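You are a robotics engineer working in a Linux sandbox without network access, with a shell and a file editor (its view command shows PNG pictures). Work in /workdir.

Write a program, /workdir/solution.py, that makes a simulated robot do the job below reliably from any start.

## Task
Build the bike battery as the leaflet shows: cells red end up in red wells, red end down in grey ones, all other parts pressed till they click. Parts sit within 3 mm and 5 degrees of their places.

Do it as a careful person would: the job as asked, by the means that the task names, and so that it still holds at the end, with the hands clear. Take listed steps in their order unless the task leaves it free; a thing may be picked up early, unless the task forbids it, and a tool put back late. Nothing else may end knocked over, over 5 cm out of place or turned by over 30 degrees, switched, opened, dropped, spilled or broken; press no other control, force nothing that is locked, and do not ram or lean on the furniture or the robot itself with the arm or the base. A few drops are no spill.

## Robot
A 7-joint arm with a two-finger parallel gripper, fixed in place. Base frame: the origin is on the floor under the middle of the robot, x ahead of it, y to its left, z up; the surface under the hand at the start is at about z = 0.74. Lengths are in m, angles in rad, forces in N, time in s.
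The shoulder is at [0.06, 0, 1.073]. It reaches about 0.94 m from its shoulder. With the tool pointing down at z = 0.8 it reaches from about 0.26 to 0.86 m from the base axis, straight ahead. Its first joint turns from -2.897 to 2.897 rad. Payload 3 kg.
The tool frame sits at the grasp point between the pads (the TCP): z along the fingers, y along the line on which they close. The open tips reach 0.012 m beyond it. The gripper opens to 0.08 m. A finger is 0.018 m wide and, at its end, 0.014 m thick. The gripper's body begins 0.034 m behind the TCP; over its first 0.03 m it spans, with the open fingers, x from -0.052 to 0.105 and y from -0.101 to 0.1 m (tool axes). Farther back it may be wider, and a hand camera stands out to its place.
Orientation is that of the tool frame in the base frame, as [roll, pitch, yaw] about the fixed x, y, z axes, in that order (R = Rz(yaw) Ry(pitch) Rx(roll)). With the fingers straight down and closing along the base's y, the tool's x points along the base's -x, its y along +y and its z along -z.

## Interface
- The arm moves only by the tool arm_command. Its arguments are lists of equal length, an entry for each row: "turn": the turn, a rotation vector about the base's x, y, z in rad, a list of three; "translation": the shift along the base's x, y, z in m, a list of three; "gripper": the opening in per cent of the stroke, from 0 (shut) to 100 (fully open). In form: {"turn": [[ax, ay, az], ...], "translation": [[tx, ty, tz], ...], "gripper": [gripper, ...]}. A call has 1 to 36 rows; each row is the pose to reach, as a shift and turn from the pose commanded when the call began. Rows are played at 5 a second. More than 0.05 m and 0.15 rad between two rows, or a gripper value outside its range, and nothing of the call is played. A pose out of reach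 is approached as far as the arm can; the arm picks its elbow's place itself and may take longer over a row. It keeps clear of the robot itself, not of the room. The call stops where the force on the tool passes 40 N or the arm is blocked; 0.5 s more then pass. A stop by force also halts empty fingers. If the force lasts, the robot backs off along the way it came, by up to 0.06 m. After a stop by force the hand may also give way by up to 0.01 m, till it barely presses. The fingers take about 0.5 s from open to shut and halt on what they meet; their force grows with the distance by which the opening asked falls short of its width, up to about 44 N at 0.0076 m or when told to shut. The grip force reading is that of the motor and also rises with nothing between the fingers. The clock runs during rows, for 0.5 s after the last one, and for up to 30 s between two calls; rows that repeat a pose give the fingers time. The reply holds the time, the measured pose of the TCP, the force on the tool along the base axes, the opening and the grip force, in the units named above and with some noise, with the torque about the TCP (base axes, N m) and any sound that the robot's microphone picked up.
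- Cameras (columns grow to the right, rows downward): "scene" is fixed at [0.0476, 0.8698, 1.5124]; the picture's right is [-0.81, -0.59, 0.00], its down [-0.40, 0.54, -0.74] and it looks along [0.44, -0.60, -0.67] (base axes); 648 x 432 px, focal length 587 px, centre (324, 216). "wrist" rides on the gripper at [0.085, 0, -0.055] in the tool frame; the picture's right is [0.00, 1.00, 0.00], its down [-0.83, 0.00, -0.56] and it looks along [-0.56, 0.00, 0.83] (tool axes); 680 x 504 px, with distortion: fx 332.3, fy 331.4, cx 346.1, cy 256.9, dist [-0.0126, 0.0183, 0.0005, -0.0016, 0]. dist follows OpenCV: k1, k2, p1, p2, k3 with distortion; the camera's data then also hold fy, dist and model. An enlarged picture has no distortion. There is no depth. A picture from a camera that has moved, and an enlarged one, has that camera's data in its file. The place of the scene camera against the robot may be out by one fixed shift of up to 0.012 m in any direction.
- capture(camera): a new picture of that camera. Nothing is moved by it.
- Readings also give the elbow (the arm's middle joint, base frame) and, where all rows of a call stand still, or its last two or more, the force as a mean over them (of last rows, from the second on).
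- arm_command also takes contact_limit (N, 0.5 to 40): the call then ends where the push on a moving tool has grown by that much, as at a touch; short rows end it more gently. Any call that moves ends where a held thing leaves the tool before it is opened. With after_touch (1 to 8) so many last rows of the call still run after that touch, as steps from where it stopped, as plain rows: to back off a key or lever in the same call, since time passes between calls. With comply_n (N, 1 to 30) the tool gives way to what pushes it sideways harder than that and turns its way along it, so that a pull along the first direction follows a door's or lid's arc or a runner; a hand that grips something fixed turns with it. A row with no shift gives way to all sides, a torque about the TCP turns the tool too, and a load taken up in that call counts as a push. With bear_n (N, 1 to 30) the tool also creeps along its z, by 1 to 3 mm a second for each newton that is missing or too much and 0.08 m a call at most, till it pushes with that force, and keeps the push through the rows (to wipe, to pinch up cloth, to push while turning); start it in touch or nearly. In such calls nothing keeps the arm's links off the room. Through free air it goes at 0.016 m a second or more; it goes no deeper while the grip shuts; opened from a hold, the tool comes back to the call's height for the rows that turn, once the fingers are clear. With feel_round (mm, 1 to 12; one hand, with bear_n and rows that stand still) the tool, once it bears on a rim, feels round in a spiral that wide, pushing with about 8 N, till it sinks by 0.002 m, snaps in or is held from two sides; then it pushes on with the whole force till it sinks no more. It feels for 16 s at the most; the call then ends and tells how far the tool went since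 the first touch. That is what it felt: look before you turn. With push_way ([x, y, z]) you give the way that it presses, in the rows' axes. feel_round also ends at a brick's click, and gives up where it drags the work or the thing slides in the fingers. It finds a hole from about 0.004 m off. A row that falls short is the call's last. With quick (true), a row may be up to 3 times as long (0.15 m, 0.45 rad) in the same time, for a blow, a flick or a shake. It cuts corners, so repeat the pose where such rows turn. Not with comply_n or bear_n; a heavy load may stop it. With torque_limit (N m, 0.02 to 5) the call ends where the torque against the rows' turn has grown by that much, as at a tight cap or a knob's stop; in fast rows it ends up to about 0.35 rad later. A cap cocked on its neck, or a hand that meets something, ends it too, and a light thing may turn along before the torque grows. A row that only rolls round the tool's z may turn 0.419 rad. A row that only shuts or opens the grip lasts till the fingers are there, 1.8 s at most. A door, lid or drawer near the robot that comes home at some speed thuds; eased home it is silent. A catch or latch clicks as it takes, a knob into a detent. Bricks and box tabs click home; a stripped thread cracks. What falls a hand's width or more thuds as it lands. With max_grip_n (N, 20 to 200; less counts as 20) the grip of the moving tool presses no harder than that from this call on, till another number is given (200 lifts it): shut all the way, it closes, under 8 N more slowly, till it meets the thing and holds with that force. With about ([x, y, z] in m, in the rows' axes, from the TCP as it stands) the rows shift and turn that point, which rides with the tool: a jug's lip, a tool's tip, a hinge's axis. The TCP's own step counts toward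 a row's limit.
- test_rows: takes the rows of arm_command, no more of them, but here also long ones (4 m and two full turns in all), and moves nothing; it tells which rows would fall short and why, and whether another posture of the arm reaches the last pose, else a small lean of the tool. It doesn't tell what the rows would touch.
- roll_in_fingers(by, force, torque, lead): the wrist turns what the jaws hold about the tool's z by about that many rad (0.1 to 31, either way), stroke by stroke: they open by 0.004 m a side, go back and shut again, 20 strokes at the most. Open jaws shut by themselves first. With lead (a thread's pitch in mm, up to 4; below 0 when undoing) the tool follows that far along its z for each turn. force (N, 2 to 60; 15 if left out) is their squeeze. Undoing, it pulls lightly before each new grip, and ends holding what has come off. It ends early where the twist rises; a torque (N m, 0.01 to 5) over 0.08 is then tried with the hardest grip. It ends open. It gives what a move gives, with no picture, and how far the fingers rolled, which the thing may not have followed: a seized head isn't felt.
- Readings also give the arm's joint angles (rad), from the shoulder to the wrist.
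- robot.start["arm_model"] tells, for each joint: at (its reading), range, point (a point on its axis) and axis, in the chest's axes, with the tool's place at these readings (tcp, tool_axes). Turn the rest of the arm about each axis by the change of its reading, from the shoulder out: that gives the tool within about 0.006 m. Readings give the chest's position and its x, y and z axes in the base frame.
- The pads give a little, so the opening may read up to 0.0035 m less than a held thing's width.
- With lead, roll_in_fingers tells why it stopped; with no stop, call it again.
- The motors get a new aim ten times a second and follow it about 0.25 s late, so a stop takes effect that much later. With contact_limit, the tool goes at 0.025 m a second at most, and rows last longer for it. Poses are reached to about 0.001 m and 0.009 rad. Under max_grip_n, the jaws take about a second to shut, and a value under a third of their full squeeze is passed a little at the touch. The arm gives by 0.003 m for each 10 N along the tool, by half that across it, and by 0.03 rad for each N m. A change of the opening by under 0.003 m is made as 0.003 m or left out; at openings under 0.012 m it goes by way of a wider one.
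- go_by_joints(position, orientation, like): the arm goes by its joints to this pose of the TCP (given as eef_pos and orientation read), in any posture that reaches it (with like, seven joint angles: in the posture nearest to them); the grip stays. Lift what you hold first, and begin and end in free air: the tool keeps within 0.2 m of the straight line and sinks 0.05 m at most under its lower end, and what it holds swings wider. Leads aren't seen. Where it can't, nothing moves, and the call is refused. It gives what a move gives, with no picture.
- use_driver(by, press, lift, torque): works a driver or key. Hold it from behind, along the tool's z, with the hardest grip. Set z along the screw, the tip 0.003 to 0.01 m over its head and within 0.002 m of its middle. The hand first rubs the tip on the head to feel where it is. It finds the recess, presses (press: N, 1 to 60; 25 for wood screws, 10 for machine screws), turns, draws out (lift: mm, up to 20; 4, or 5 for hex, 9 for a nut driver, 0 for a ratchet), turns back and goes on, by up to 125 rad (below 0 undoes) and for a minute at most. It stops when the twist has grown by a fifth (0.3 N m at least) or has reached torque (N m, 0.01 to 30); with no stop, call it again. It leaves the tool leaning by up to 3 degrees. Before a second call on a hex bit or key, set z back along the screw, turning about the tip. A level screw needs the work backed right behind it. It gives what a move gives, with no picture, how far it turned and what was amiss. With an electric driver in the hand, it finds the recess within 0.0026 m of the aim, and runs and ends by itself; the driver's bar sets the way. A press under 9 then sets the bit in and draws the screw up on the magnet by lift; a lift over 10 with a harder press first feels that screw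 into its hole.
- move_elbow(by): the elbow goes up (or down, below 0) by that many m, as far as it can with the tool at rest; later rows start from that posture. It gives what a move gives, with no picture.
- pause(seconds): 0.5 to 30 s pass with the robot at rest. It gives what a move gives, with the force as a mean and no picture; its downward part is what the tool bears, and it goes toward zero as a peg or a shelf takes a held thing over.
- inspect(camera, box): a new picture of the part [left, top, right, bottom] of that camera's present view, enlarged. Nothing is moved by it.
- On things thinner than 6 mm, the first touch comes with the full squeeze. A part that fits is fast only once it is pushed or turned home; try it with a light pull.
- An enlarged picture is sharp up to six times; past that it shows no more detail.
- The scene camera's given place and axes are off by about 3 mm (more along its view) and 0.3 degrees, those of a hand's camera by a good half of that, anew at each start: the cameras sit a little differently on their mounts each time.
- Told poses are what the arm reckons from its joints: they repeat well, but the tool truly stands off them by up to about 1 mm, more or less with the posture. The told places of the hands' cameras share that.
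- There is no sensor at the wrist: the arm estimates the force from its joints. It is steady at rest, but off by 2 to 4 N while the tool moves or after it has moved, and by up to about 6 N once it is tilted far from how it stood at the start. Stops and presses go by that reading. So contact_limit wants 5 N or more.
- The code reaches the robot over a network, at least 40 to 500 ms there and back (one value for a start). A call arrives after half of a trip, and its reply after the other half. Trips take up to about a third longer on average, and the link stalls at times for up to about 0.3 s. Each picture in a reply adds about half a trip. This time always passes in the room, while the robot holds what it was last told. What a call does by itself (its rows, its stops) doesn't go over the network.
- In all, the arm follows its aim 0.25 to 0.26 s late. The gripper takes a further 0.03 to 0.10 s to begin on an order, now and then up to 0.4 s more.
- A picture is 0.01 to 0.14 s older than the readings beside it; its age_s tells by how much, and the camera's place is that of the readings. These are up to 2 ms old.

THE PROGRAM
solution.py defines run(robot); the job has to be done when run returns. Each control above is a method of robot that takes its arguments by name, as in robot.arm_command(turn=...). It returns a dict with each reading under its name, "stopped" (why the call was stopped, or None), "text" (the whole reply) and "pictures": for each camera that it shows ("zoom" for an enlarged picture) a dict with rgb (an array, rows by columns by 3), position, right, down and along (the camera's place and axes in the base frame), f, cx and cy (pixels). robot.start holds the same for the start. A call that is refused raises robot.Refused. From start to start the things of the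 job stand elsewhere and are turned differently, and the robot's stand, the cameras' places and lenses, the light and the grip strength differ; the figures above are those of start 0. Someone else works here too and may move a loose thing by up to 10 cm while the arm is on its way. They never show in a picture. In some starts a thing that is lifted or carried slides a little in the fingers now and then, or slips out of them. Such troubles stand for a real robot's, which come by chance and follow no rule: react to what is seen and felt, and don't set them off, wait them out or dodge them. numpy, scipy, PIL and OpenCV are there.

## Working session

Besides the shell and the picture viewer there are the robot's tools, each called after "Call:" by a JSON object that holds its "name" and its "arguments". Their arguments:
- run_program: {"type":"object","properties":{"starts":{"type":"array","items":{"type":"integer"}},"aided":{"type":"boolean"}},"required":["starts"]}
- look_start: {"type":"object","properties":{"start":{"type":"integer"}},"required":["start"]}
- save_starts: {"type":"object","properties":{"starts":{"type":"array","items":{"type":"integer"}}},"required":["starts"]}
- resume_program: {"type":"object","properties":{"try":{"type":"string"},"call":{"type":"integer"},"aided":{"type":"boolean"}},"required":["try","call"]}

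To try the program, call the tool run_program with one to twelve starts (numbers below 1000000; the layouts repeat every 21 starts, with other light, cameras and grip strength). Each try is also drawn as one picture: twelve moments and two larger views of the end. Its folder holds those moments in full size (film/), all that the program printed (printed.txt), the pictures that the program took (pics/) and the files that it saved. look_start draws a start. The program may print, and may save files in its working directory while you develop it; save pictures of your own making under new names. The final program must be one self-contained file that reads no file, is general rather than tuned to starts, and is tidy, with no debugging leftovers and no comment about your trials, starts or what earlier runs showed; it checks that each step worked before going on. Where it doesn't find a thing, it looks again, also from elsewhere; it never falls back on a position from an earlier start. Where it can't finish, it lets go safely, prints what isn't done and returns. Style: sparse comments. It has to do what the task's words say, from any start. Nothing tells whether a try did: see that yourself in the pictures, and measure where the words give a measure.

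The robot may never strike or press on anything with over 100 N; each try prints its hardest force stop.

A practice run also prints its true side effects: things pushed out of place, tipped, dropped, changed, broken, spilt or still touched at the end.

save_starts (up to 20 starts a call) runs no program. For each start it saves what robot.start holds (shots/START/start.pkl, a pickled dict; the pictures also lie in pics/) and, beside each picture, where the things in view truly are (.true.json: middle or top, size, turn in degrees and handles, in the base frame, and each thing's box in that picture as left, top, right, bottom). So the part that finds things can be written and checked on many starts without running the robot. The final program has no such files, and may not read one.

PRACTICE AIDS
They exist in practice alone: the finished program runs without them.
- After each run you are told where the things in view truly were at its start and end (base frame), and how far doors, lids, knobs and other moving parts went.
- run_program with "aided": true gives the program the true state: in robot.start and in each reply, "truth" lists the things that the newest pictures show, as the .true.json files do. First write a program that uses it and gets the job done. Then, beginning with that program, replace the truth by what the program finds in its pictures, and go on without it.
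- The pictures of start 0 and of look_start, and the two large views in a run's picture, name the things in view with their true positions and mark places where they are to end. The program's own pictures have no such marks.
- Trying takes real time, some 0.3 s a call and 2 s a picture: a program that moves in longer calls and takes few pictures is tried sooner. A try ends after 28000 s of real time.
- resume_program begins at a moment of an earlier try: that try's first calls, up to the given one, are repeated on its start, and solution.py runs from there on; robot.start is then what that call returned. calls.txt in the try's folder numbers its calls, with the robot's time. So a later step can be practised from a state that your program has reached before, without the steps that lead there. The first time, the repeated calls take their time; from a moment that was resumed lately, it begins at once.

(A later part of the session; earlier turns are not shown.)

View /workdir/v/a.png

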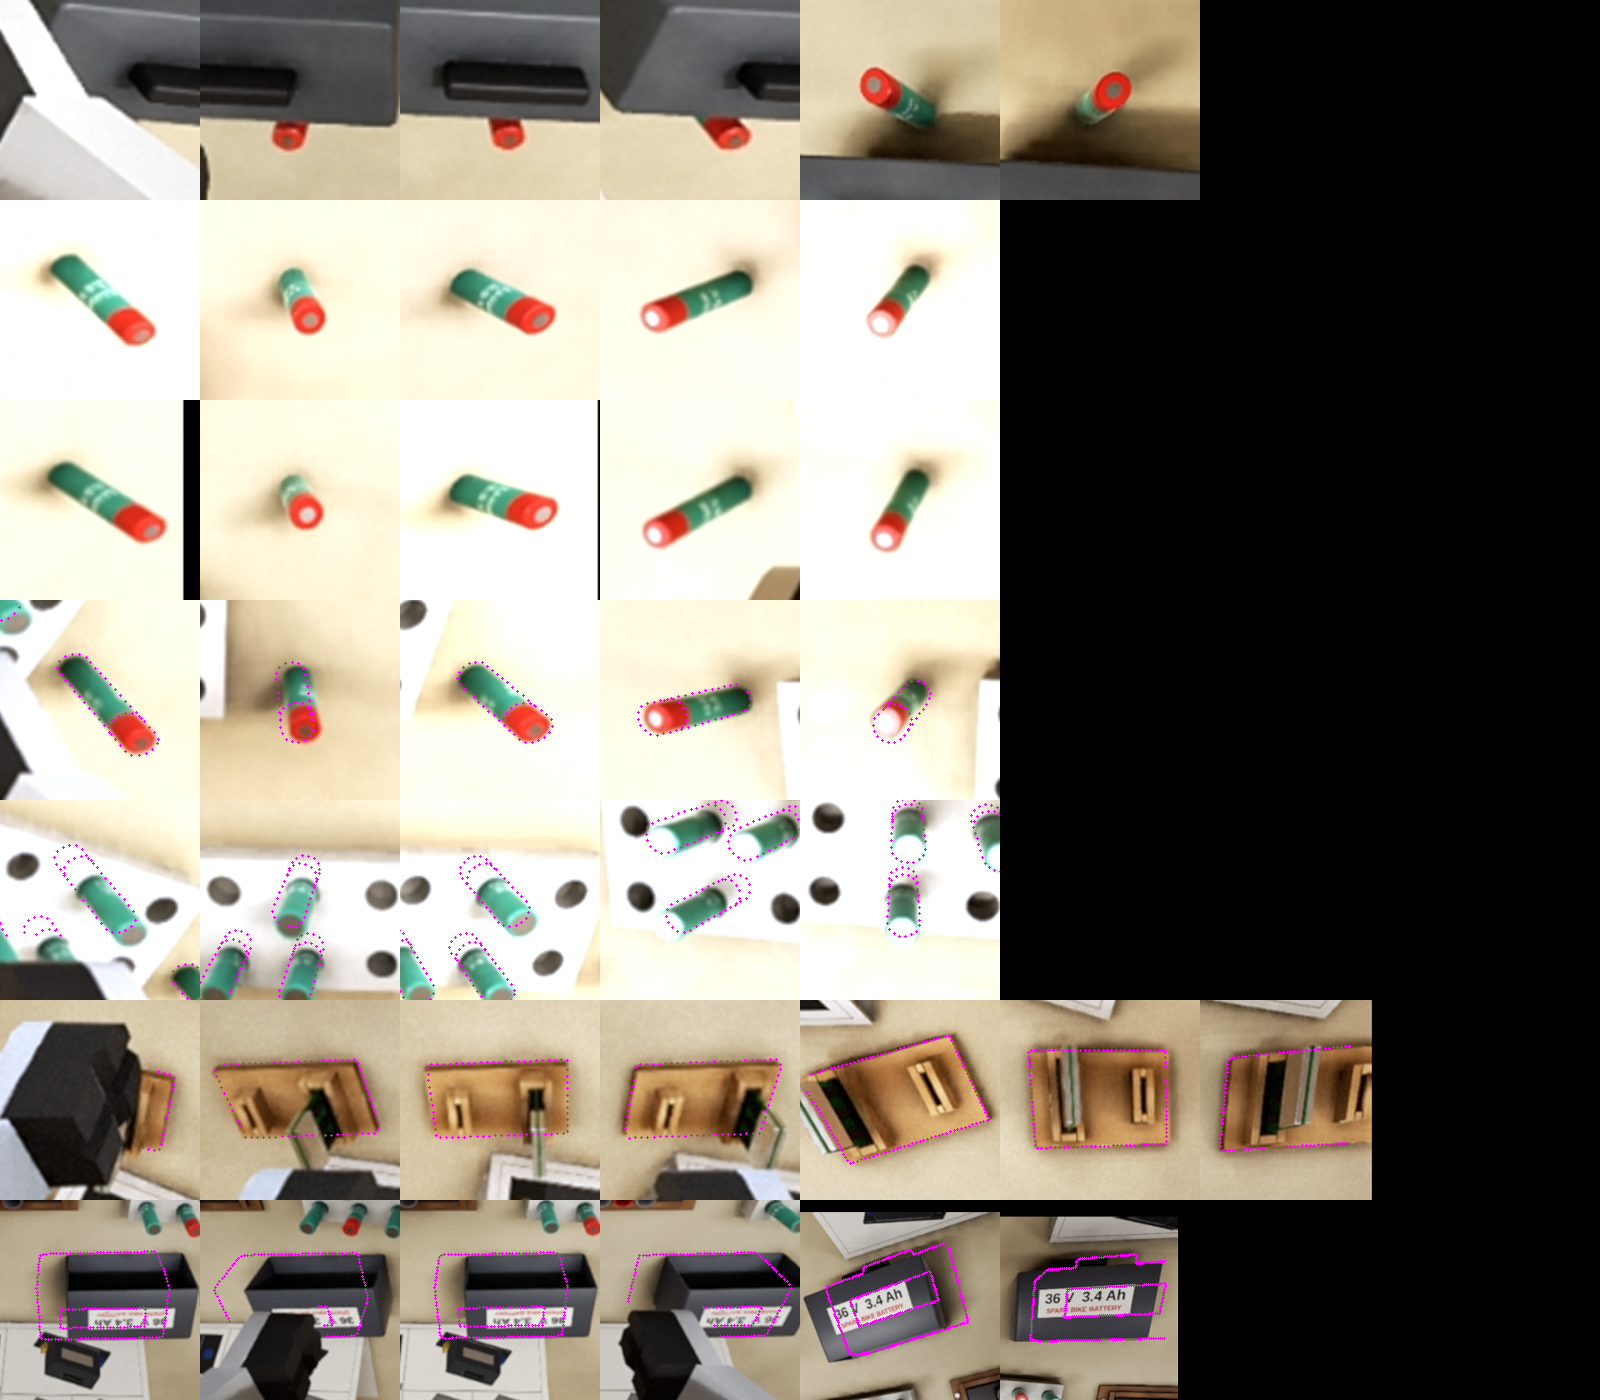

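```bash
cd /workdir && ls . src dev runs && cat src/01_base.py src/02_vision.py
```

```text
.:
__pycache__
build.sh
dev
pics
runs
shots
solution.py
src
start0
v

dev:
c0.py
c1.py
common.py
d1.py
d2.py
d3.py
g1.pkl
g1.py
g2.py
g3.py
g4.py
g5.py
g6.py
g7.py
geo.py
hand.py
k0.py
k1.py
lib0.py
old_find.py
tile.py
world0.pkl
world1.pkl
world10.pkl
world11.pkl
world12.pkl
world13.pkl
world14.pkl
world15.pkl
world16.pkl
world17.pkl
world18.pkl
world19.pkl
world2.pkl
world3.pkl
world4.pkl
world5.pkl
world6.pkl
world7.pkl
world8.pkl
world9.pkl
x_cal.py
x_survey.py

runs:
002_start0
003_start0
004_start0
005_start0
006_start0
007_start1
008_start0
008_start1
008_start2
008_start3
008_start4
008_start5
008_start6
008_start7
008_start8
008_start9
009_start10
009_start11
009_start12
009_start13
009_start14
009_start15
009_start16
009_start17
009_start18
009_start19

src:
01_base.py
02_vision.py
03_body.py
04_things.py
05_arm.py
06_world.py
07_find.py
"""Builds the spare bike battery: cells, bridges, control board, fuse, socket cap and cover."""
import itertools

import cv2
import numpy as np
from scipy import ndimage
from scipy.spatial import ConvexHull
from scipy.spatial.transform import Rotation

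MM = 0.001
DEG = np.pi / 180
X, Y, Z = np.eye(3)


class Trouble(Exception):
    """A step did not work out."""


# ---------------------------------------------------------------- poses

def unit(v):
    return v / np.linalg.norm(v)


def pose(R=None, p=(0, 0, 0)):
    T = np.eye(4)
    if R is not None:
        T[:3, :3] = R
    T[:3, 3] = p
    return T


def shift(*p):
    return pose(None, p[0] if len(p) == 1 else p)


def turn(vector):
    return pose(cv2.Rodrigues(np.asarray(vector, float))[0])


def turn_of(T):
    return Rotation.from_matrix(T[:3, :3]).as_rotvec()


def inv(T):
    return pose(T[:3, :3].T, -T[:3, :3].T @ T[:3, 3])


def apply(T, points):
    return points @ T[:3, :3].T + T[:3, 3]


def frame(y, z, p=(0, 0, 0)):
    z = unit(np.asarray(z, float))
    y = unit(y - z * (y @ z))
    return pose(np.stack([np.cross(y, z), y, z], 1), p)


def heading(angle):
    return np.array([np.cos(angle), np.sin(angle), 0.0])


def apart(A, B):
    return np.linalg.norm(A[:3, 3] - B[:3, 3]), np.linalg.norm(turn_of(inv(A) @ B))


def nudged(T, x):
    """T shifted by x[:3] and turned about its own origin by x[3:], both in the outer axes."""
    return pose(turn(x[3:])[:3, :3] @ T[:3, :3], T[:3, 3] + x[:3])


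def between(A, B, k):
    return nudged(A, k * np.r_[B[:3, 3] - A[:3, 3], turn_of(B @ inv(A))])


def ramp(v, low, high):
    return np.clip((v - low) / (high - low), 0, 1)


# ---------------------------------------------------------------- pictures

def colour_score(rgb, name):
    """How well colours (float, 0..1) match a named colour, from 0 to 1."""
    hsv = cv2.cvtColor(np.ascontiguousarray(rgb, np.float32).reshape(-1, 1, 3), cv2.COLOR_RGB2HSV)
    h, s, v = np.moveaxis(hsv.reshape(rgb.shape), -1, 0)

    def tint(a, b, c, d, pale, full):
        hue = (h - a) % 360 + a
        return ramp(hue, a, b) * ramp(hue, d, c) * ramp(s, pale, full) * ramp(v * s, 0.035, 0.08)

    if name == "red":
        return tint(-28, -16, 10, 16, 0.28, 0.5)
    if name == "teal":
        return tint(120, 138, 185, 200, 0.14, 0.3)
    if name == "orange":
        return tint(10, 16, 39, 45, 0.6, 0.75)
    if name == "yellow":
        return tint(42, 48, 66, 74, 0.45, 0.62)
    if name == "blue":
        return tint(195, 205, 238, 250, 0.3, 0.45)
    if name == "green":
        return tint(75, 92, 146, 156, 0.25, 0.42)
    if name == "board":
        return np.maximum(tint(75, 92, 146, 156, 0.25, 0.42), ramp(v, 0.3, 0.18))
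    if name == "wood":
        return tint(20, 26, 40, 45, 0.33, 0.44) * ramp(s, 0.8, 0.7)
    if name == "table":
        return ramp(h, 15, 28) * ramp(h, 75, 62) * ramp(s, 0.04, 0.08) * ramp(s, 0.42, 0.32) * ramp(v, 0.4, 0.55)
    if name == "paper":
        return 1 - ramp(h, 15, 28) * ramp(h, 75, 62) * ramp(s, 0.075, 0.125) * ramp(v, 0.3, 0.45)
    if name == "dark":
        return ramp(v * s, 0.17, 0.11) * ramp(v, 0.72, 0.55)
    if name == "white":
        return ramp(s, 0.125, 0.075) * ramp(v, 0.5, 0.65)
    return np.ones_like(v)


def balance(rgb):
    """Gains that take the colour cast out of a picture, judged by the beige table."""
    h, s, v = cv2.cvtColor(rgb / np.float32(255), cv2.COLOR_RGB2HSV).reshape(-1, 3).T
    table = (h > 25) & (h < 70) & (s > 0.07) & (s < 0.48) & (v > np.median(v) * 0.9)
    if table.mean() < 0.05:
        return np.ones(3)
    gains = np.array([1.064, 1, 0.862]) / np.median(rgb.reshape(-1, 3)[table], 0)
    return gains / gains.min()


class View:
    """A picture, freed of distortion, with its camera: `given` is that camera's pose as it came, `T` as corrected."""

    def __init__(self, picture, gains=np.ones(3)):
        rgb = picture["rgb"]
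        self.size = np.array(rgb.shape[1::-1])
        self.f = np.array([picture["f"], picture.get("fy", picture["f"])])
        self.c = np.array([picture["cx"], picture["cy"]]) - 0.5
        self.K = np.array([[self.f[0], 0, self.c[0]], [0, self.f[1], self.c[1]], [0, 0, 1]])
        self.border = 0
        if np.any(picture.get("dist", 0)):
            maps = cv2.initUndistortRectifyMap(self.K, np.array(picture["dist"]), None, self.K, rgb.shape[1::-1], cv2.CV_32FC1)
            rgb = cv2.remap(rgb, *maps, cv2.INTER_CUBIC, borderMode=cv2.BORDER_REPLICATE)
            self.border = 12
        self.rgb = np.minimum(rgb * np.float32(gains / 255), 1)
        self.T = self.given = frame(np.array(picture["down"]), picture["along"], picture["position"])
        self.hidden = []
        self.scores = {}

    def project(self, points, T=None):
        T = self.T if T is None else T
        P = (points - T[:3, 3]) @ T[:3, :3]
        return P[..., :2] / np.maximum(P[..., 2:], 1e-3) * self.f + self.c

    def depth(self, points):
        return (points - self.T[:3, 3]) @ self.T[:3, 2]

    def on_level(self, pixels, z):
        rays = np.c_[(np.asarray(pixels) - self.c) / self.f, np.ones(len(pixels))] @ self.T[:3, :3].T
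        return self.T[:3, 3] + rays * ((z - self.T[2, 3]) / np.minimum(rays[:, 2], -1e-3))[:, None]

    def inside(self, pixels, border=0):
        return np.all((pixels >= self.border + border) & (pixels <= self.size - 1 - self.border - border), -1)

    def free(self):
        """The pixels that the fingers do not hide."""
        if "free" not in self.scores:
            mask = np.pad(np.ones(self.size[::-1] - 2 * self.border, np.uint8), self.border)
            for solids, T in self.hidden:
                for solid in solids:
                    cv2.fillConvexPoly(mask, cv2.convexHull(self.project(apply(T, solid.points)).astype(np.int32)), 0)
            self.scores["free"] = cv2.erode(mask, np.ones((9, 9), np.uint8))
        return self.scores["free"]

    def score(self, name):
        if name not in self.scores:
            self.scores[name] = (255 * colour_score(self.rgb, name)).astype(np.uint8)
        return self.scores[name]


class Solid:
    """A convex piece of a thing, in the thing's own axes."""

    def __init__(self, points, colour=None):
        self.points = np.asarray(points, float)
        self.colour = colour
        self.planes = np.unique(ConvexHull(self.points).equations.round(7), axis=0)
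        self.middle = self.points.mean(0)
        self.radius = np.linalg.norm(self.points - self.middle, axis=1).max()

    def depth(self, points):
        return -(points @ self.planes[:, :3].T + self.planes[:, 3]).max(-1)

    def cuts(self, eye, points, grow):
        """Where the lines from the eye (0) through the points (1) enter the piece; inf if they miss it."""
        rays = points - eye
        entry = np.full(len(points), np.inf)
        to = self.middle - eye
        near = to @ to - (rays @ to) ** 2 / (rays * rays).sum(1) < (self.radius + 2 * abs(grow)) ** 2
        if near.any():
            gap = self.planes[:, :3] @ eye + self.planes[:, 3] - grow
            slope = rays[near] @ self.planes[:, :3].T
            t = -gap / np.where(np.abs(slope) < 1e-12, 1e-12, slope)
            first = np.where(slope < 0, t, -np.inf).max(1)
            last = np.where(slope >= 0, t, np.inf).min(1)
            entry[near] = np.where((first < last) & (last > 0), first, np.inf)
        return entry


def block(size, at=(0, 0, 0), colour=None, rounded=0.0):
    corners = np.array(list(itertools.product((-1, 1), repeat=3)))
    ball = np.array([unit(np.array(v, float)) for v in itertools.product((0, 1, 2), repeat=3) if max(v) == 2])
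    inner = np.array(size) / 2 - rounded
    points = corners[:, None] * (inner + rounded * ball) if rounded else corners * inner
    return Solid((points.reshape(-1, 3) + at) * MM, colour)


def drum(profile, centres=((0, 0),), colour=None):
    """Rings of (diameter, height) round one or more upright axes."""
    a = np.arange(40) * np.pi / 20
    rings = [np.c_[x + d / 2 * np.cos(a), y + d / 2 * np.sin(a), z + 0 * a] for d, z in profile for x, y in centres]
    return Solid(np.vstack(rings) * MM, colour)


def outline(view, solids, T, others, spacing):
    """Visible points on the outlines of the coloured pieces: places in the thing's axes, image normals, pieces."""
    eye = apply(inv(T), view.T[:3, 3])
    found = []
    for k, solid in enumerate(solids):
        world = apply(T, solid.points)
        if solid.colour is None or view.depth(world).min() < 0.02:
            continue
        pixels = view.project(world)
        ring = cv2.convexHull(pixels.astype(np.float32), returnPoints=False)[:, 0]
        a, b = ring, np.roll(ring, -1)
        side = pixels[b] - pixels[a]
        length = np.linalg.norm(side, axis=1) + 1e-9
        ends = np.cumsum(length)
        at = np.arange(spacing / 2, ends[-1], max(spacing, ends[-1] / 400))
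        i = np.searchsorted(ends, at)
        t = (1 - (ends[i] - at) / length[i])[:, None]
        points = solid.points[a[i]] * (1 - t) + solid.points[b[i]] * t
        normals = np.c_[side[i, 1], -side[i, 0]] / length[i, None]
        normals *= np.sign((normals * (pixels[a[i]] - pixels.mean(0))).sum(1))[:, None]
        keep = view.inside(view.project(apply(T, points)), 4)
        for j, other in enumerate(solids):
            if j != k and keep.any():
                same = other.colour == solid.colour
                keep &= other.cuts(eye, points, 0.3 * MM if same else -0.3 * MM) > (1e6 if same else 0.999)
        found.append((points[keep], normals[keep], np.full(keep.sum(), k)))
    if not found:
        return np.zeros((0, 3)), np.zeros((0, 2)), np.zeros(0, int)
    points, normals, piece = (np.concatenate(f) for f in zip(*found))
    keep = ~covered(view, apply(T, points), others)
    return points[keep], normals[keep], piece[keep]


def covered(view, points, others=()):
    """Which points lie behind the fingers or behind other things, given as (pieces, pose)."""
    hidden = np.zeros(len(points), bool)
    for solids, T in itertools.chain(view.hidden, others):
        back = inv(T)
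        eye, local = apply(back, view.T[:3, 3]), apply(back, points)
        for solid in solids:
            hidden |= solid.cuts(eye, local, 0.6 * MM) < 0.995
    return hidden


def find_edges(view, pixels, normals, colours, reach):
    """Looks along the normals for the step out of each piece's colour. Gives offsets in pixels and weights."""
    step = max(0.5, reach / 24)
    n = int(np.ceil(reach / step))
    pad = int(np.ceil(2.5 / step)) + 1
    t = np.arange(-n - pad, n + pad + 1) * step
    along = np.c_[-normals[:, 1], normals[:, 0]]
    strips = 0
    for side in (-1, 0, 1):
        grid = ((pixels + side * along)[:, None] + t[:, None] * normals[:, None]).astype(np.float32)
        strips = strips + cv2.remap(view.rgb, grid[..., 0], grid[..., 1], cv2.INTER_LINEAR,
                                    borderMode=cv2.BORDER_REPLICATE) / 3
    match = np.zeros(strips.shape[:2])
    for name in set(colours):
        match[colours == name] = colour_score(strips[colours == name], name)
    slope = ndimage.gaussian_filter1d(strips, max(1, 0.8 / step), axis=1, order=1, mode="nearest") / step
    strength = np.linalg.norm(slope, axis=2)
    inner, outer = match[:, :-2 * pad], match[:, 2 * pad:]
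    middle = strength[:, pad:-pad]
    peak = (middle >= strength[:, pad - 1:-pad - 1]) & (middle >= strength[:, pad + 1:len(t) - pad + 1])
    change = np.where((colours == "any")[:, None], 1, np.maximum(inner - outer, 0))
    merit = peak * change * middle / (middle + 0.03 / max(1, step))
    best = (merit * np.exp(-0.7 * (t[pad:-pad] / reach) ** 2)).argmax(1)
    rows = np.arange(len(best))
    a, b, c = (strength[rows, best + pad + k] for k in (-1, 0, 1))
    offset = t[best + pad] + step * np.clip(0.5 * (a - c) / np.minimum(a - 2 * b + c, -1e-9), -1, 1)
    return offset, ramp(merit[rows, best], 0.1, 0.45)


def measure(view, solids, T, others, reach):
    """Edge points of a thing in one view: places, normals, measured positions along them, weights, m per pixel."""
    scale = max(view.depth(T[:3, 3]), 0.03) / view.f[0]
    points, normals, piece = outline(view, solids, T, others, max(2.5, 0.5 * MM / scale))
    if not len(points):
        return None
    pixels = view.project(apply(T, points))
    colours = np.array([s.colour or "" for s in solids])[piece]
    offset, weight = find_edges(view, pixels, normals, colours, max(reach / scale, 2))
    return points, normals, (pixels * normals).sum(1) + offset, weight, scale


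def solve(misses, weights, slack, start, width):
    """Robust least squares over x; slack is the spread expected of each entry of start + x."""
    x = np.zeros(len(slack))
    r0 = misses(x)
    free = np.flatnonzero(slack)
    J = np.stack([(misses(np.eye(len(x))[k] * 1e-5) - r0) / 1e-5 for k in free], 1)
    prior = (width / slack[free]) ** 2
    w = weights
    for k in (3, 2, 1.4, 1, 1, 1):
        w = weights / (1 + ((r0 + J @ x[free]) / (k * width)) ** 2) ** 2
        x[free] = -np.linalg.solve((J.T * w) @ J + np.diag(prior), (J.T * w) @ r0 + prior * start[free])
    return x, r0 + J @ x[free]


def fit(views, solids, T, slack, reaches, others=()):
    """Moves T till the thing's outline lies on the edges seen. Gives the pose and the share of it that does."""
    total = np.zeros(6)
    share = 0.0
    for reach in reaches:
        seen = [(v, m) for v in views for m in [measure(v, solids, T, others, reach)] if m]
        if not seen or sum(m[3].sum() for _, m in seen) < 6:
            return T, 0.0

        def misses(x):
            moved = nudged(T, x)
            return np.concatenate([((v.project(apply(moved, m[0])) * m[1]).sum(1) - m[2]) * m[4] for v, m in seen])

        weights = np.concatenate([m[3] for _, m in seen])
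        pixel = np.concatenate([np.full(len(m[3]), m[4]) for _, m in seen])
        x, left = solve(misses, weights, np.asarray(slack, float), total, max(reach / 4, 0.6 * pixel.mean()))
        T, total = nudged(T, x), total + x
        share = np.mean((weights > 0.2) & (np.abs(left) < 0.4 * MM + 1.2 * pixel))
    return T, share
```

```bash
cd /workdir && cat src/03_body.py src/04_things.py
```

```text
# ---------------------------------------------------------------- the robot's body

class Boxes:
    """Turned boxes, each with the margin that it wants round it."""

    def __init__(self, middle, axes, half, margin):
        self.middle, self.axes, self.half, self.margin = middle, axes, half, margin

    @staticmethod
    def spanning(*spans, margin=0.0):
        """From (x0, x1, y0, y1, z0, z1) in mm."""
        s = np.array(spans, float).reshape(-1, 3, 2) * MM
        return Boxes(s.mean(2), np.tile(np.eye(3), (len(s), 1, 1)), np.abs(s[..., 1] - s[..., 0]) / 2,
                     np.full(len(s), margin * MM))

    @staticmethod
    def join(many):
        many = list(many) or [Boxes.spanning()]
        return Boxes(*(np.concatenate([getattr(b, k) for b in many]) for k in ("middle", "axes", "half", "margin")))

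    def at(self, poses):
        T = np.reshape(poses, (-1, 4, 4))
        middle = np.einsum("nij,kj->nki", T[:, :3, :3], self.middle) + T[:, None, :3, 3]
        return Boxes(middle.reshape(-1, 3), (T[:, None, :3, :3] @ self.axes).reshape(-1, 3, 3),
                     np.tile(self.half, (len(T), 1)), np.tile(self.margin, len(T)))

    def lowest(self):
        return self.middle[:, 2] - (np.abs(self.axes[:, 2]) * self.half).sum(1)

    def highest(self):
        return self.middle[:, 2] + (np.abs(self.axes[:, 2]) * self.half).sum(1)

    def distance(self, points):
        local = np.einsum("nkj,kji->nki", points[:, None] - self.middle, self.axes)
        return np.linalg.norm(np.maximum(np.abs(local) - self.half, 0), axis=2)

    def gaps(self, other, enough=0.04):
        """For each box, a lower bound of its distance from the other boxes, less the margins."""
        result = np.full(len(self.middle), enough)
        margins = self.margin[:, None] + other.margin
        bound = other.distance(self.middle) - np.linalg.norm(self.half, axis=1)[:, None] - margins
        i, j = np.nonzero(bound < enough)
        if len(i):
            a, b = self.axes[i].swapaxes(1, 2), other.axes[j].swapaxes(1, 2)
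            ways = np.concatenate([a, b, np.cross(a[:, :, None], b[:, None]).reshape(-1, 9, 3)], 1)
            length = np.linalg.norm(ways, axis=2)
            gap = (np.abs(ways @ (self.middle[i] - other.middle[j])[..., None])
                   - np.abs(ways @ self.axes[i]) @ self.half[i, :, None]
                   - np.abs(ways @ other.axes[j]) @ other.half[j, :, None])[..., 0]
            gap = np.where(length > 1e-3, gap / np.maximum(length, 1e-3), -1).max(1)
            np.minimum.at(result, i, gap - margins[i, j])
        return result


STROKE = 0.08
MOUNT = frame(np.array([-0.827, 0, -0.562]), [-0.562, 0, 0.827], [0.085, 0, -0.055])
PALM = Boxes.join([
    Boxes.spanning((-22, 22, -102, 102, -65, -35), (-32, 32, -102, 102, -105, -65), (-53, -20, -15, 15, -85, -46),
                   (30, 80, -6, 6, -102, -70), margin=3),
    Boxes.spanning((-14, 14, -15, 15, -28, 1), margin=3).at(MOUNT @ shift(0, 0, 0.002)),
    Boxes.spanning((-47, 47, -47, 47, -160, -100), (-36, 36, -105, 105, -160, -105), margin=5)])
WRIST = Boxes.spanning((-140, 50, -55, 55, -85, 55), margin=10)
FOREARM = Boxes.spanning((-55, 55, -60, 130, -200, 55), (-60, 60, -60, 60, -420, -200), margin=15)


def finger_boxes(low, high=None):
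    """The room that the fingers take at an opening, or between two openings."""
    a, b = low / 2 / MM, (low if high is None else high) / 2 / MM
    steps = ((7.5, 0, 15, -8, 12), (9.5, 0, 15, -8, 9.5), (10.5, 3, 21, -16, -8), (12, 8, 27, -36, -16))
    return Boxes.spanning(*[(-x, x, s * (a + y0), s * (b + y1), z0, z1) for s in (-1, 1) for x, y0, y1, z0, z1 in steps],
                          margin=0.5)


def finger_solids(opening):
    w = opening / 2 / MM
    tip = [(x, y, z) for x in (-10, 10) for y in (-1.5, 16) for z in (-9, 11.5)]
    shank = [(x, y, z) for x in (-12, 12) for y, z in ((6, -8), (16, -8), (28, -24), (28, -40), (10, -40), (10, -24))]
    return [Solid((np.array(p) + (0, w, 0)) * (1, s, 1) * MM) for s in (-1, 1) for p in (tip, shank)]


def spins(axis, angles):
    i, j = (axis + 1) % 3, (axis + 2) % 3
    R = np.zeros(np.shape(angles) + (3, 3))
    R[..., axis, axis] = 1
    R[..., i, i] = R[..., j, j] = np.cos(angles)
    R[..., j, i] = np.sin(angles)
    R[..., i, j] = -R[..., j, i]
    return R


class Kinematics:
    """Forward and inverse kinematics of the arm, with its lengths taken from the robot's own model."""

    def __init__(self, start):
        model = start["arm_model"]
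        self.low, self.high = np.array(model["range"]).T
        T, points = np.eye(4), []
        for at, point, axis in zip(model["at"], np.array(model["point"]), np.array(model["axis"])):
            points.append(apply(T, point))
            T = T @ shift(point) @ turn(-at * unit(axis)) @ shift(-point)
        flat = np.array([1, 0, 1])
        self.shoulder = points[0] + np.round(start["chest position"], 3)
        self.upper = (points[3] - points[1]) * flat
        self.fore = (points[5] - points[3]) * flat
        self.hand = (apply(T, np.array(model["tcp"])) - points[5]) * flat

    def frames(self, q):
        """Poses of the forearm, the wrist and the tool."""
        q = np.reshape(q, (-1, 7))
        R3 = spins(2, q[:, 0]) @ spins(1, q[:, 1]) @ spins(2, q[:, 2])
        R4 = R3 @ spins(1, q[:, 3])
        R5 = R4 @ spins(2, q[:, 4])
        R6 = R5 @ spins(1, q[:, 5])
        wrist = self.shoulder + R3 @ self.upper + R4 @ self.fore
        out = np.tile(np.eye(4), (3, len(q), 1, 1))
        out[:, :, :3, :3] = R5, R6, R6 @ spins(2, q[:, 6])
        out[:, :, :3, 3] = wrist, wrist, wrist + R6 @ self.hand
        return out

    def postures(self, T, q7):
        R6 = T[:3, :3] @ spins(2, -q7)
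        back = self.shoulder - T[:3, 3] + R6 @ self.hand
        a, b = np.linalg.norm(self.upper), np.linalg.norm(self.fore)
        bend = ((back * back).sum(1) - a * a - b * b) / (2 * a * b)
        straight = np.arctan2(*self.upper[[0, 2]]) - np.arctan2(*self.fore[[0, 2]])
        q4 = straight + np.arccos(np.clip(bend, -1, 1))
        v4 = -(spins(1, -q4) @ self.upper + self.fore)
        v6 = np.einsum("nji,nj->ni", R6, back)
        ratio = v4[:, 2] / np.hypot(v6[:, 0], v6[:, 2])
        ok = (np.abs(bend) < 0.992) & (np.abs(ratio) < 1)
        R6, q4, q7, v4, v6, ratio = (np.concatenate([v[ok]] * 2) for v in (R6, q4, q7, v4, v6, ratio))
        q6 = np.repeat([1, -1], ok.sum()) * np.arccos(ratio) - np.arctan2(v6[:, 0], v6[:, 2])
        v5 = np.einsum("nij,nj->ni", spins(1, q6), v6)
        q5 = np.arctan2(v4[:, 1], v4[:, 0]) - np.arctan2(v5[:, 1], v5[:, 0])
        R3 = R6 @ spins(1, -q6) @ spins(2, -q5) @ spins(1, -q4)
        q = np.concatenate([np.stack([np.arctan2(s * R3[:, 1, 2], s * R3[:, 0, 2]), s * np.arccos(R3[:, 2, 2].clip(-1, 1)),
                                      np.arctan2(s * R3[:, 2, 1], -s * R3[:, 2, 0]), q4, q5, q6, q7], 1) for s in (1, -1)])
        centre = (self.low + self.high) / 2
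        q = (q - centre + np.pi) % (2 * np.pi) + centre - np.pi
        return q[np.all((q > self.low + 0.07) & (q < self.high - 0.07), 1)]

    def strain(self, q):
        """How awkward postures are: elbow swung aside, joints near their stops, arm stretched."""
        room = np.minimum(q - self.low, self.high - q)
        return (0.5 * q[..., 2] ** 2 + 0.05 * q[..., 4] ** 2 + (ramp(room, 0.4, 0.0) ** 2).sum(-1)
                + 1.5 * ramp(q[..., 3], 1.2, 0.5) ** 2)

    def solve(self, T, near=None):
        """The easiest posture for a pose, or the one nearest to a given posture. None if there is none."""
        def cost(q):
            return self.strain(q) if near is None else ((q - near) ** 2).sum(1) + 0.1 * self.strain(q)

        q = self.postures(T, np.arange(self.low[6], self.high[6], 0.04))
        if not len(q):
            return None
        q = np.vstack([q, self.postures(T, q[cost(q).argmin(), 6] + np.linspace(-0.04, 0.04, 21))])
        best = q[cost(q).argmin()]
        return best if abs(best[2]) < 1.5 else None


# ---------------------------------------------------------------- the things (sizes in mm)

class Kind:
    """A sort of thing: its shape, and the ways in which it can lie as (turn in degrees, height of what it lies on)."""

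    def __init__(self, name, solids, boxes, rests=(((0, 0, 0), 0),), round_=False):
        self.name, self.solids, self.boxes, self.round = name, solids, boxes, round_
        self.points = np.vstack([s.points for s in solids])
        self.middle = (self.points.min(0) + self.points.max(0)) / 2
        self.radius = np.linalg.norm(self.points - self.middle, axis=1).max()
        self.grain = max(3 * MM, self.radius / 18)
        self.rests = [self.resting(turn(np.array(vector) * DEG), height * MM) for vector, height in rests]
        self.marks = {}
        chance = np.random.default_rng(0)
        for solid in solids:
            if solid.colour not in (None, "any"):
                points = solid.middle + 0.85 * (chance.uniform(solid.points.min(0), solid.points.max(0), (200, 3)) - solid.middle)
                points = points[solid.depth(points) > 0][:30]
                self.marks[solid.colour] = np.vstack([self.marks.get(solid.colour, points[:0]), points])

    def resting(self, R, height=0.0):
        """The pose, turned by R, in which it lies at that height with its middle over the origin."""
        return shift(*-apply(R, self.middle)[:2], height - apply(R, self.points)[:, 2].min()) @ R


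def cover_shell():
    points = block((71.9, 166.7, 100), (0, 0, 39.9), rounded=5.5).points
    points[:, 2] = np.maximum(points[:, 2], 0)
    return Solid(points, "dark")


# The case's axes: x across, y towards the charging socket, z up from the table.
FLOOR = 12
WELLS = [((2 * row - 1) * 19, (column - 2) * 26, (row + column) % 2 == 0) for column in range(5) for row in (1, 0)]
CASE = Kind("case",
            [drum([(24.06, 21), (24.06, 38)], [(x, y)], "red" if red else None) for x, y, red in WELLS]
            + [block((57, 17.5, 16), (0, -79, 20))],
            Boxes.spanning((-62, 62, -150, 126, 0, 4), (-50, 50, -138, 114, 0, 11), (-33, 33, -92, 68, 0, 19),
                           (-31, 31, -64, 64, 0, 38), (-29, 29, -88, -70, 0, 28), (-17, 17, -121, -109, 0, 28),
                           (-7, 7, 84, 98, 0, 24)))
CELL = Kind("cell",
            [drum([(18, -32.5), (18, 18)], colour="teal"), drum([(18.2, 18), (18.2, 31.2)], colour="red"),
             drum([(8, 31.2), (8, 32.5)])],
            Boxes.spanning((-9, 9, -5.5, 5.5, -32.5, 32.5), (-5.5, 5.5, -9, 9, -32.5, 32.5)),
            [((0, a, 0), h) for a, h in ((0, 0), (90, 0), (180, 0), (0, 4), (180, 4), (52, 0), (70, 0), (110, 0), (128, 0),
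                                         (90, 12), (90, 24))], True)
BRIDGE = Kind("bridge",
              [drum([(24.7, 0), (24.7, 6.2)], [(0, y)], "orange") for y in (-19, 19)]
              + [drum([(24.7, 6.2), (24.7, 9.3), (23.9, 9.7)], [(0, -19), (0, 19)], "orange"),
                 block((14.5, 11.9, 14), (0, 0, 16.5), "orange", 1.2)],
              Boxes.spanning((-12, 12, -26, 26, 0, 9.5), (-8, 8, -31, 31, 0, 9.5), (-7, 7, -6, 6, 9.5, 23.5)),
              [((0, 0, 0), 0), ((0, 90, 0), 0), ((180, 0, 0), 0), ((152, 0, 0), 0), ((0, 110, 0), 0), ((0, 0, 0), 12)])
BOARD = Kind("control board",
             [block((1.5, 50, 42), (0, 0, 34.9), "board"), block((10, 50, 14), (0, 0, 7), "board")]
             + [block((4.25, 47.9, 18.9), (x, 0, 45.4), "any", 0.4) for x in (-2.87, 2.87)],
             Boxes.spanning((-5, 5, -25, 25, 0, 56)), [((0, 0, 0), 0), ((0, 90, 0), 0)])
FUSE = Kind("fuse",
            [block((9, 29.2, 21), (0, 0, 10.5), "yellow", 1.2)] + [block((1, 8, 12.5), (0, y, -6.25), "any") for y in (-8, 8)],
            Boxes.spanning((-4.5, 4.5, -14.6, 14.6, 0, 21), (-0.5, 0.5, -12, 12, -12.5, 0)),
            [((0, 90, 0), 0), ((90, 0, 0), 0), ((0, 180, 0), 0), ((0, 0, 0), 8), ((0, 90, 0), 12)])
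CAP = Kind("socket cap", [drum([(19.9, 0), (19.9, 16.3), (17.5, 17.6)], colour="blue")],
           Boxes.spanning((-10, 10, -6, 6, 0, 17.6), (-6, 6, -10, 10, 0, 17.6)),
           [((0, 0, 0), 0), ((0, 90, 0), 0), ((0, 0, 0), 12)], True)
COVER = Kind("cover",
             [cover_shell(), block((11.5, 70, 20), (0, 0, 96), "dark", 2), block((0.4, 109.9, 34), (-36.1, 0, 47.4), "white")],
             Boxes.spanning((-36, 36, -83.5, 83.5, 0, 90), (-6, 6, -35, 35, 90, 106)),
             [((0, 0, 0), 0), ((0, 90, 0), 0), ((0, -90, 0), 0)])
TRAY = Kind("tray", [block((84, 232, 24), (0, 0, 12), "white")], Boxes.spanning((-42, 42, -116, 116, 0, 24), margin=0.5))
STAND = Kind("board stand", [block((107, 70, 8), (0, 0, 4), "wood")],
             Boxes.spanning((-53.5, 53.5, -35, 35, 0, 8), (19.5, 43.5, -32, 32, 8, 22), (-43.5, -19.5, -32, 32, 8, 22)))
LEAFLET = Kind("leaflet", [block((2, 420, 306), (1, 0, 153), "paper")], Boxes.spanning((0, 150, -210, 210, -60, 306), margin=6),
               [((0, 27.3, 0), 1)])
FURNITURE = (LEAFLET, TRAY, STAND)
SOCKETS = {(CELL, TRAY): 4, (BOARD, STAND): 8, (FUSE, STAND): 8}


class Thing:
    def __init__(self, kind, T):
        self.kind, self.T = kind, T
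        self.placed = False
        self.level = False

    def boxes(self):
        return self.kind.boxes.at(self.T)

    def middle(self):
        return apply(self.T, self.kind.middle)
```

```bash
cd /workdir && cat src/05_arm.py src/06_world.py
```

```text
# ---------------------------------------------------------------- moving and looking

class Arm:
    """The robot's controls, in terms of poses."""

    def __init__(self, robot):
        self.robot = robot
        self.kin = Kinematics(robot.start)
        self.correction = np.eye(4)
        self.skews, self.learning = [], True
        self.clicks = 0
        self.read(robot.start)
        self.aim = self.T
        self.opening = STROKE

    def read(self, reply):
        self.reply = reply
        self.T = pose(Rotation.from_euler("xyz", reply["orientation"]).as_matrix(), reply["eef_pos"])
        self.q = np.array(reply["joint angles"])
        self.width = reply["gripper_width"]
        self.force = np.array(reply.get("mean force", reply["wrist_force"]))
        self.stopped = reply["stopped"]
        self.clicks += "click" in reply["text"]

    def rows(self, poses):
        return dict(translation=[(T[:3, 3] - self.aim[:3, 3]).tolist() for T in poses],
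                    turn=[turn_of(T @ inv(self.aim)).tolist() for T in poses],
                    gripper=[float(np.clip(100 * self.opening / STROKE, 0, 100))] * len(poses))

    def play(self, poses, loaded=False, **options):
        """Runs through the poses. False if the arm was stopped or fell short."""
        while poses:
            count = 1
            while count < min(36, len(poses)) and apart(self.aim, poses[count])[1] < 2.6:
                count += 1
            chunk, poses = poses[:count], poses[count:]
            self.read(self.robot.arm_command(**self.rows(chunk), **options))
            off, turned = apart(self.T, chunk[-1])
            if self.stopped or not loaded and (off > 3 * MM or turned > 2 * DEG):
                self.aim = self.T
                return False
            self.aim = chunk[-1]
        return True

    def straight(self, T, step=0.03, hold=0, **options):
        far, turned = apart(self.aim, T)
        count = int(max(1, np.ceil(far / step), np.ceil(turned / 0.12)))
        return self.play([between(self.aim, T, (i + 1) / count) for i in range(count)] + [T] * hold, **options)

    def along(self, path, step=0.04):
        """Follows a densely sampled path, easing in and out."""
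        cost = np.cumsum([0] + [max(far / step, turned / 0.13) for far, turned in map(apart, path, path[1:])])
        count = int(np.ceil(cost[-1])) + 2
        pace = np.minimum(np.minimum(np.arange(count), np.arange(count)[::-1]) + 1, 2)
        marks = np.interp(np.cumsum(pace) / pace.sum() * cost[-1], cost, np.arange(len(path)))
        first = np.minimum(marks.astype(int), len(path) - 2)
        return self.play([between(path[i], path[i + 1], m - i) for i, m in zip(first, marks)])

    def by_joints(self, T, q):
        try:
            self.read(self.robot.go_by_joints(position=T[:3, 3].tolist(), like=q.tolist(),
                                              orientation=Rotation.from_matrix(T[:3, :3]).as_euler("xyz").tolist()))
        except self.robot.Refused:
            return False
        far, turned = apart(self.T, T)
        there = far < 3 * MM and turned < 2 * DEG
        self.aim = T if there else self.T
        return there and not self.stopped

    def set_opening(self, opening, rows=2):
        self.opening = opening
        return self.play([self.aim] * rows, loaded=True)

    def view(self, picture):
        """The camera's given pose differs from the tool's reading by a fixed skew, which is taken out."""
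        view = View(picture)
        if self.learning:
            seat = self.T @ MOUNT
            self.skews.append(np.r_[seat[:3, 3] - view.given[:3, 3], turn_of(seat @ inv(view.given))])
        view.width = self.width
        return self.corrected(view)

    def corrected(self, view):
        view.told = nudged(view.given, np.mean(self.skews, 0))
        view.T, view.hand = view.told @ self.correction, view.told @ inv(MOUNT)
        view.hidden = [(finger_solids(view.width), view.hand)]
        return view

    def capture(self):
        return self.view(self.robot.capture(camera="wrist")["pictures"]["wrist"])

    def camera(self, T):
        """The view that the wrist camera would have with the tool at T, without its picture."""
        view = View(self.robot.start["pictures"]["wrist"])
        view.T = T @ MOUNT @ self.correction
        view.hidden = [(finger_solids(self.width), T)]
        return view

    def zoom(self, points, border=0.015):
        """An enlarged picture of the given points and a border round them."""
        camera = self.camera(self.T)
        pixels = camera.project(points)
        low, high = pixels.min(0), pixels.max(0)
        room = high - low + 2 * border * camera.f[0] / max(camera.depth(points).mean(), 0.05)
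        half = np.clip((room / camera.size).max(), 0.2, 1) * camera.size / 2
        middle = np.clip((low + high) / 2, half, camera.size - half)
        box = np.clip(np.r_[middle - half, middle + half].round(), 0, np.tile(camera.size, 2))
        return self.view(self.robot.inspect(camera="wrist", box=[int(b) for b in box])["pictures"]["zoom"])


class Room:
    """What stands on the table, and ways for the arm between it."""

    def __init__(self, arm):
        self.arm, self.kin = arm, arm.kin
        self.table = 0.74
        self.things = []
        self.walls = []
        self.held = None
        self.in_hand = np.eye(4)

    def obstacles(self, but=()):
        return Boxes.join([t.boxes() for t in self.things if t is not self.held and t not in but] + self.walls)

    def gaps(self, boxes, poses, obstacles, table=True):
        """The free room round the boxes at each of the poses."""
        placed = boxes.at(poses)
        gaps = placed.gaps(obstacles)
        if table:
            gaps = np.minimum(gaps, placed.lowest() - placed.margin - self.table)
        return gaps.reshape(-1, len(boxes.middle)).min(1)

    def arm_gaps(self, q, obstacles, fingers):
        forearm, wrist, tool = self.kin.frames(q)
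        return np.min([self.gaps(FOREARM, forearm, obstacles), self.gaps(WRIST, wrist, obstacles),
                       self.gaps(Boxes.join([PALM, fingers]), tool, obstacles)], 0)

    def load(self):
        """The fingers and what they hold."""
        arm = self.arm
        if self.held is None:
            return finger_boxes(min(arm.width, arm.opening), max(arm.width, arm.opening))
        return Boxes.join([finger_boxes(arm.width), self.held.kind.boxes.at(self.in_hand)])

    def raised(self, q, up, back):
        T = self.kin.frames(q)[2, 0]
        inward = unit((self.kin.shoulder - T[:3, 3]) * (1, 1, 0))
        return q if up == back == 0 else self.kin.solve(shift(up * Z + back * inward) @ T, q)

    def route(self, goal):
        """Postures to pass on the way to a goal posture: the lowest way that keeps well clear of everything."""
        start, obstacles, load = self.arm.q, self.obstacles(), self.load()
        heights = self.kin.frames([start, goal])[2, :, 2, 3]
        ends = np.clip(self.arm_gaps([start, goal], obstacles, load), -1, 0.025) - 0.002
        best, best_gap = None, -1
        for level, back in ((0, 0), (0.14, 0), (0.19, 0), (0.19, 0.04), (0.25, 0), (0.25, 0.06), (0.33, 0.06), (0.25, 0.14),
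                            (0.4, 0.14)):
            stops = [self.raised(q, max(0, self.table + level - z), back) for q, z in zip((start, goal), heights)]
            if stops[0] is None or stops[1] is None:
                continue
            stops = [start] + stops + [goal]
            path = self.through(stops, 0.04)
            places = self.kin.frames(path)[2, :, :3, 3]
            wanted = np.min([np.full(len(path), 0.023)]
                            + [e + 0.15 * np.linalg.norm(places - places[k], axis=1) for e, k in zip(ends, (0, -1))], 0)
            gap = (self.arm_gaps(path, obstacles, load) - wanted).min()
            if gap >= 0:
                return stops
            if gap > best_gap:
                best, best_gap = stops, gap
        return best if best_gap > -0.012 else None

    @staticmethod
    def through(stops, step):
        legs = [np.linspace(a, b, int(np.abs(b - a).max() / step) + 2)[1:] for a, b in zip(stops, stops[1:])]
        return np.vstack([stops[0]] + legs)

    def travel(self, T, q=None):
        arm = self.arm
        q = self.kin.solve(T) if q is None else q
        for attempt in range(3):
            stops = None if q is None else self.route(q)
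            if stops is None:
                raise Trouble("no clear way to a pose")
            path = list(self.kin.frames(self.through(stops, 0.02))[2])
            path[0] = arm.aim
            if attempt == 0:
                there = arm.along(path)
            else:
                there = all(arm.by_joints(self.kin.frames(s)[2, 0], s) for s in stops[1:])
            if arm.stopped:
                raise Trouble(f"the arm was stopped on its way ({arm.stopped})")
            if there:
                swing = np.abs(arm.q - q)[3:].max()
                if swing < 0.25 or arm.by_joints(T, q):
                    return
        raise Trouble("the arm did not reach a pose")

    def viewpoint(self, eye, target, down):
        """A tool pose and posture from which the camera looks from near the eye at the target."""
        obstacles, load = self.obstacles(), self.load()
        inward = unit((self.kin.shoulder - eye) * (1, 1, 0))
        for back in np.arange(0, 0.4, 0.04):
            found = []
            for roll in np.arange(-180, 180, 15) * DEG:
                at = eye + back * inward * (1 if np.hypot(*eye[:2]) > 0.45 else -1)
                T = frame(down, target - at, at) @ turn(Z * roll) @ inv(MOUNT)
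                q = self.kin.solve(T)
                if q is not None and T[2, 2] < -0.4 and self.arm_gaps(q, obstacles, load)[0] > 0.025:
                    found.append((self.kin.strain(q) + 0.5 * roll ** 2, T, q))
            found = [f for f in found if f[0] < 2]
            if found:
                return min(found, key=lambda f: f[0])[1:]
        raise Trouble("no place to look from")
```

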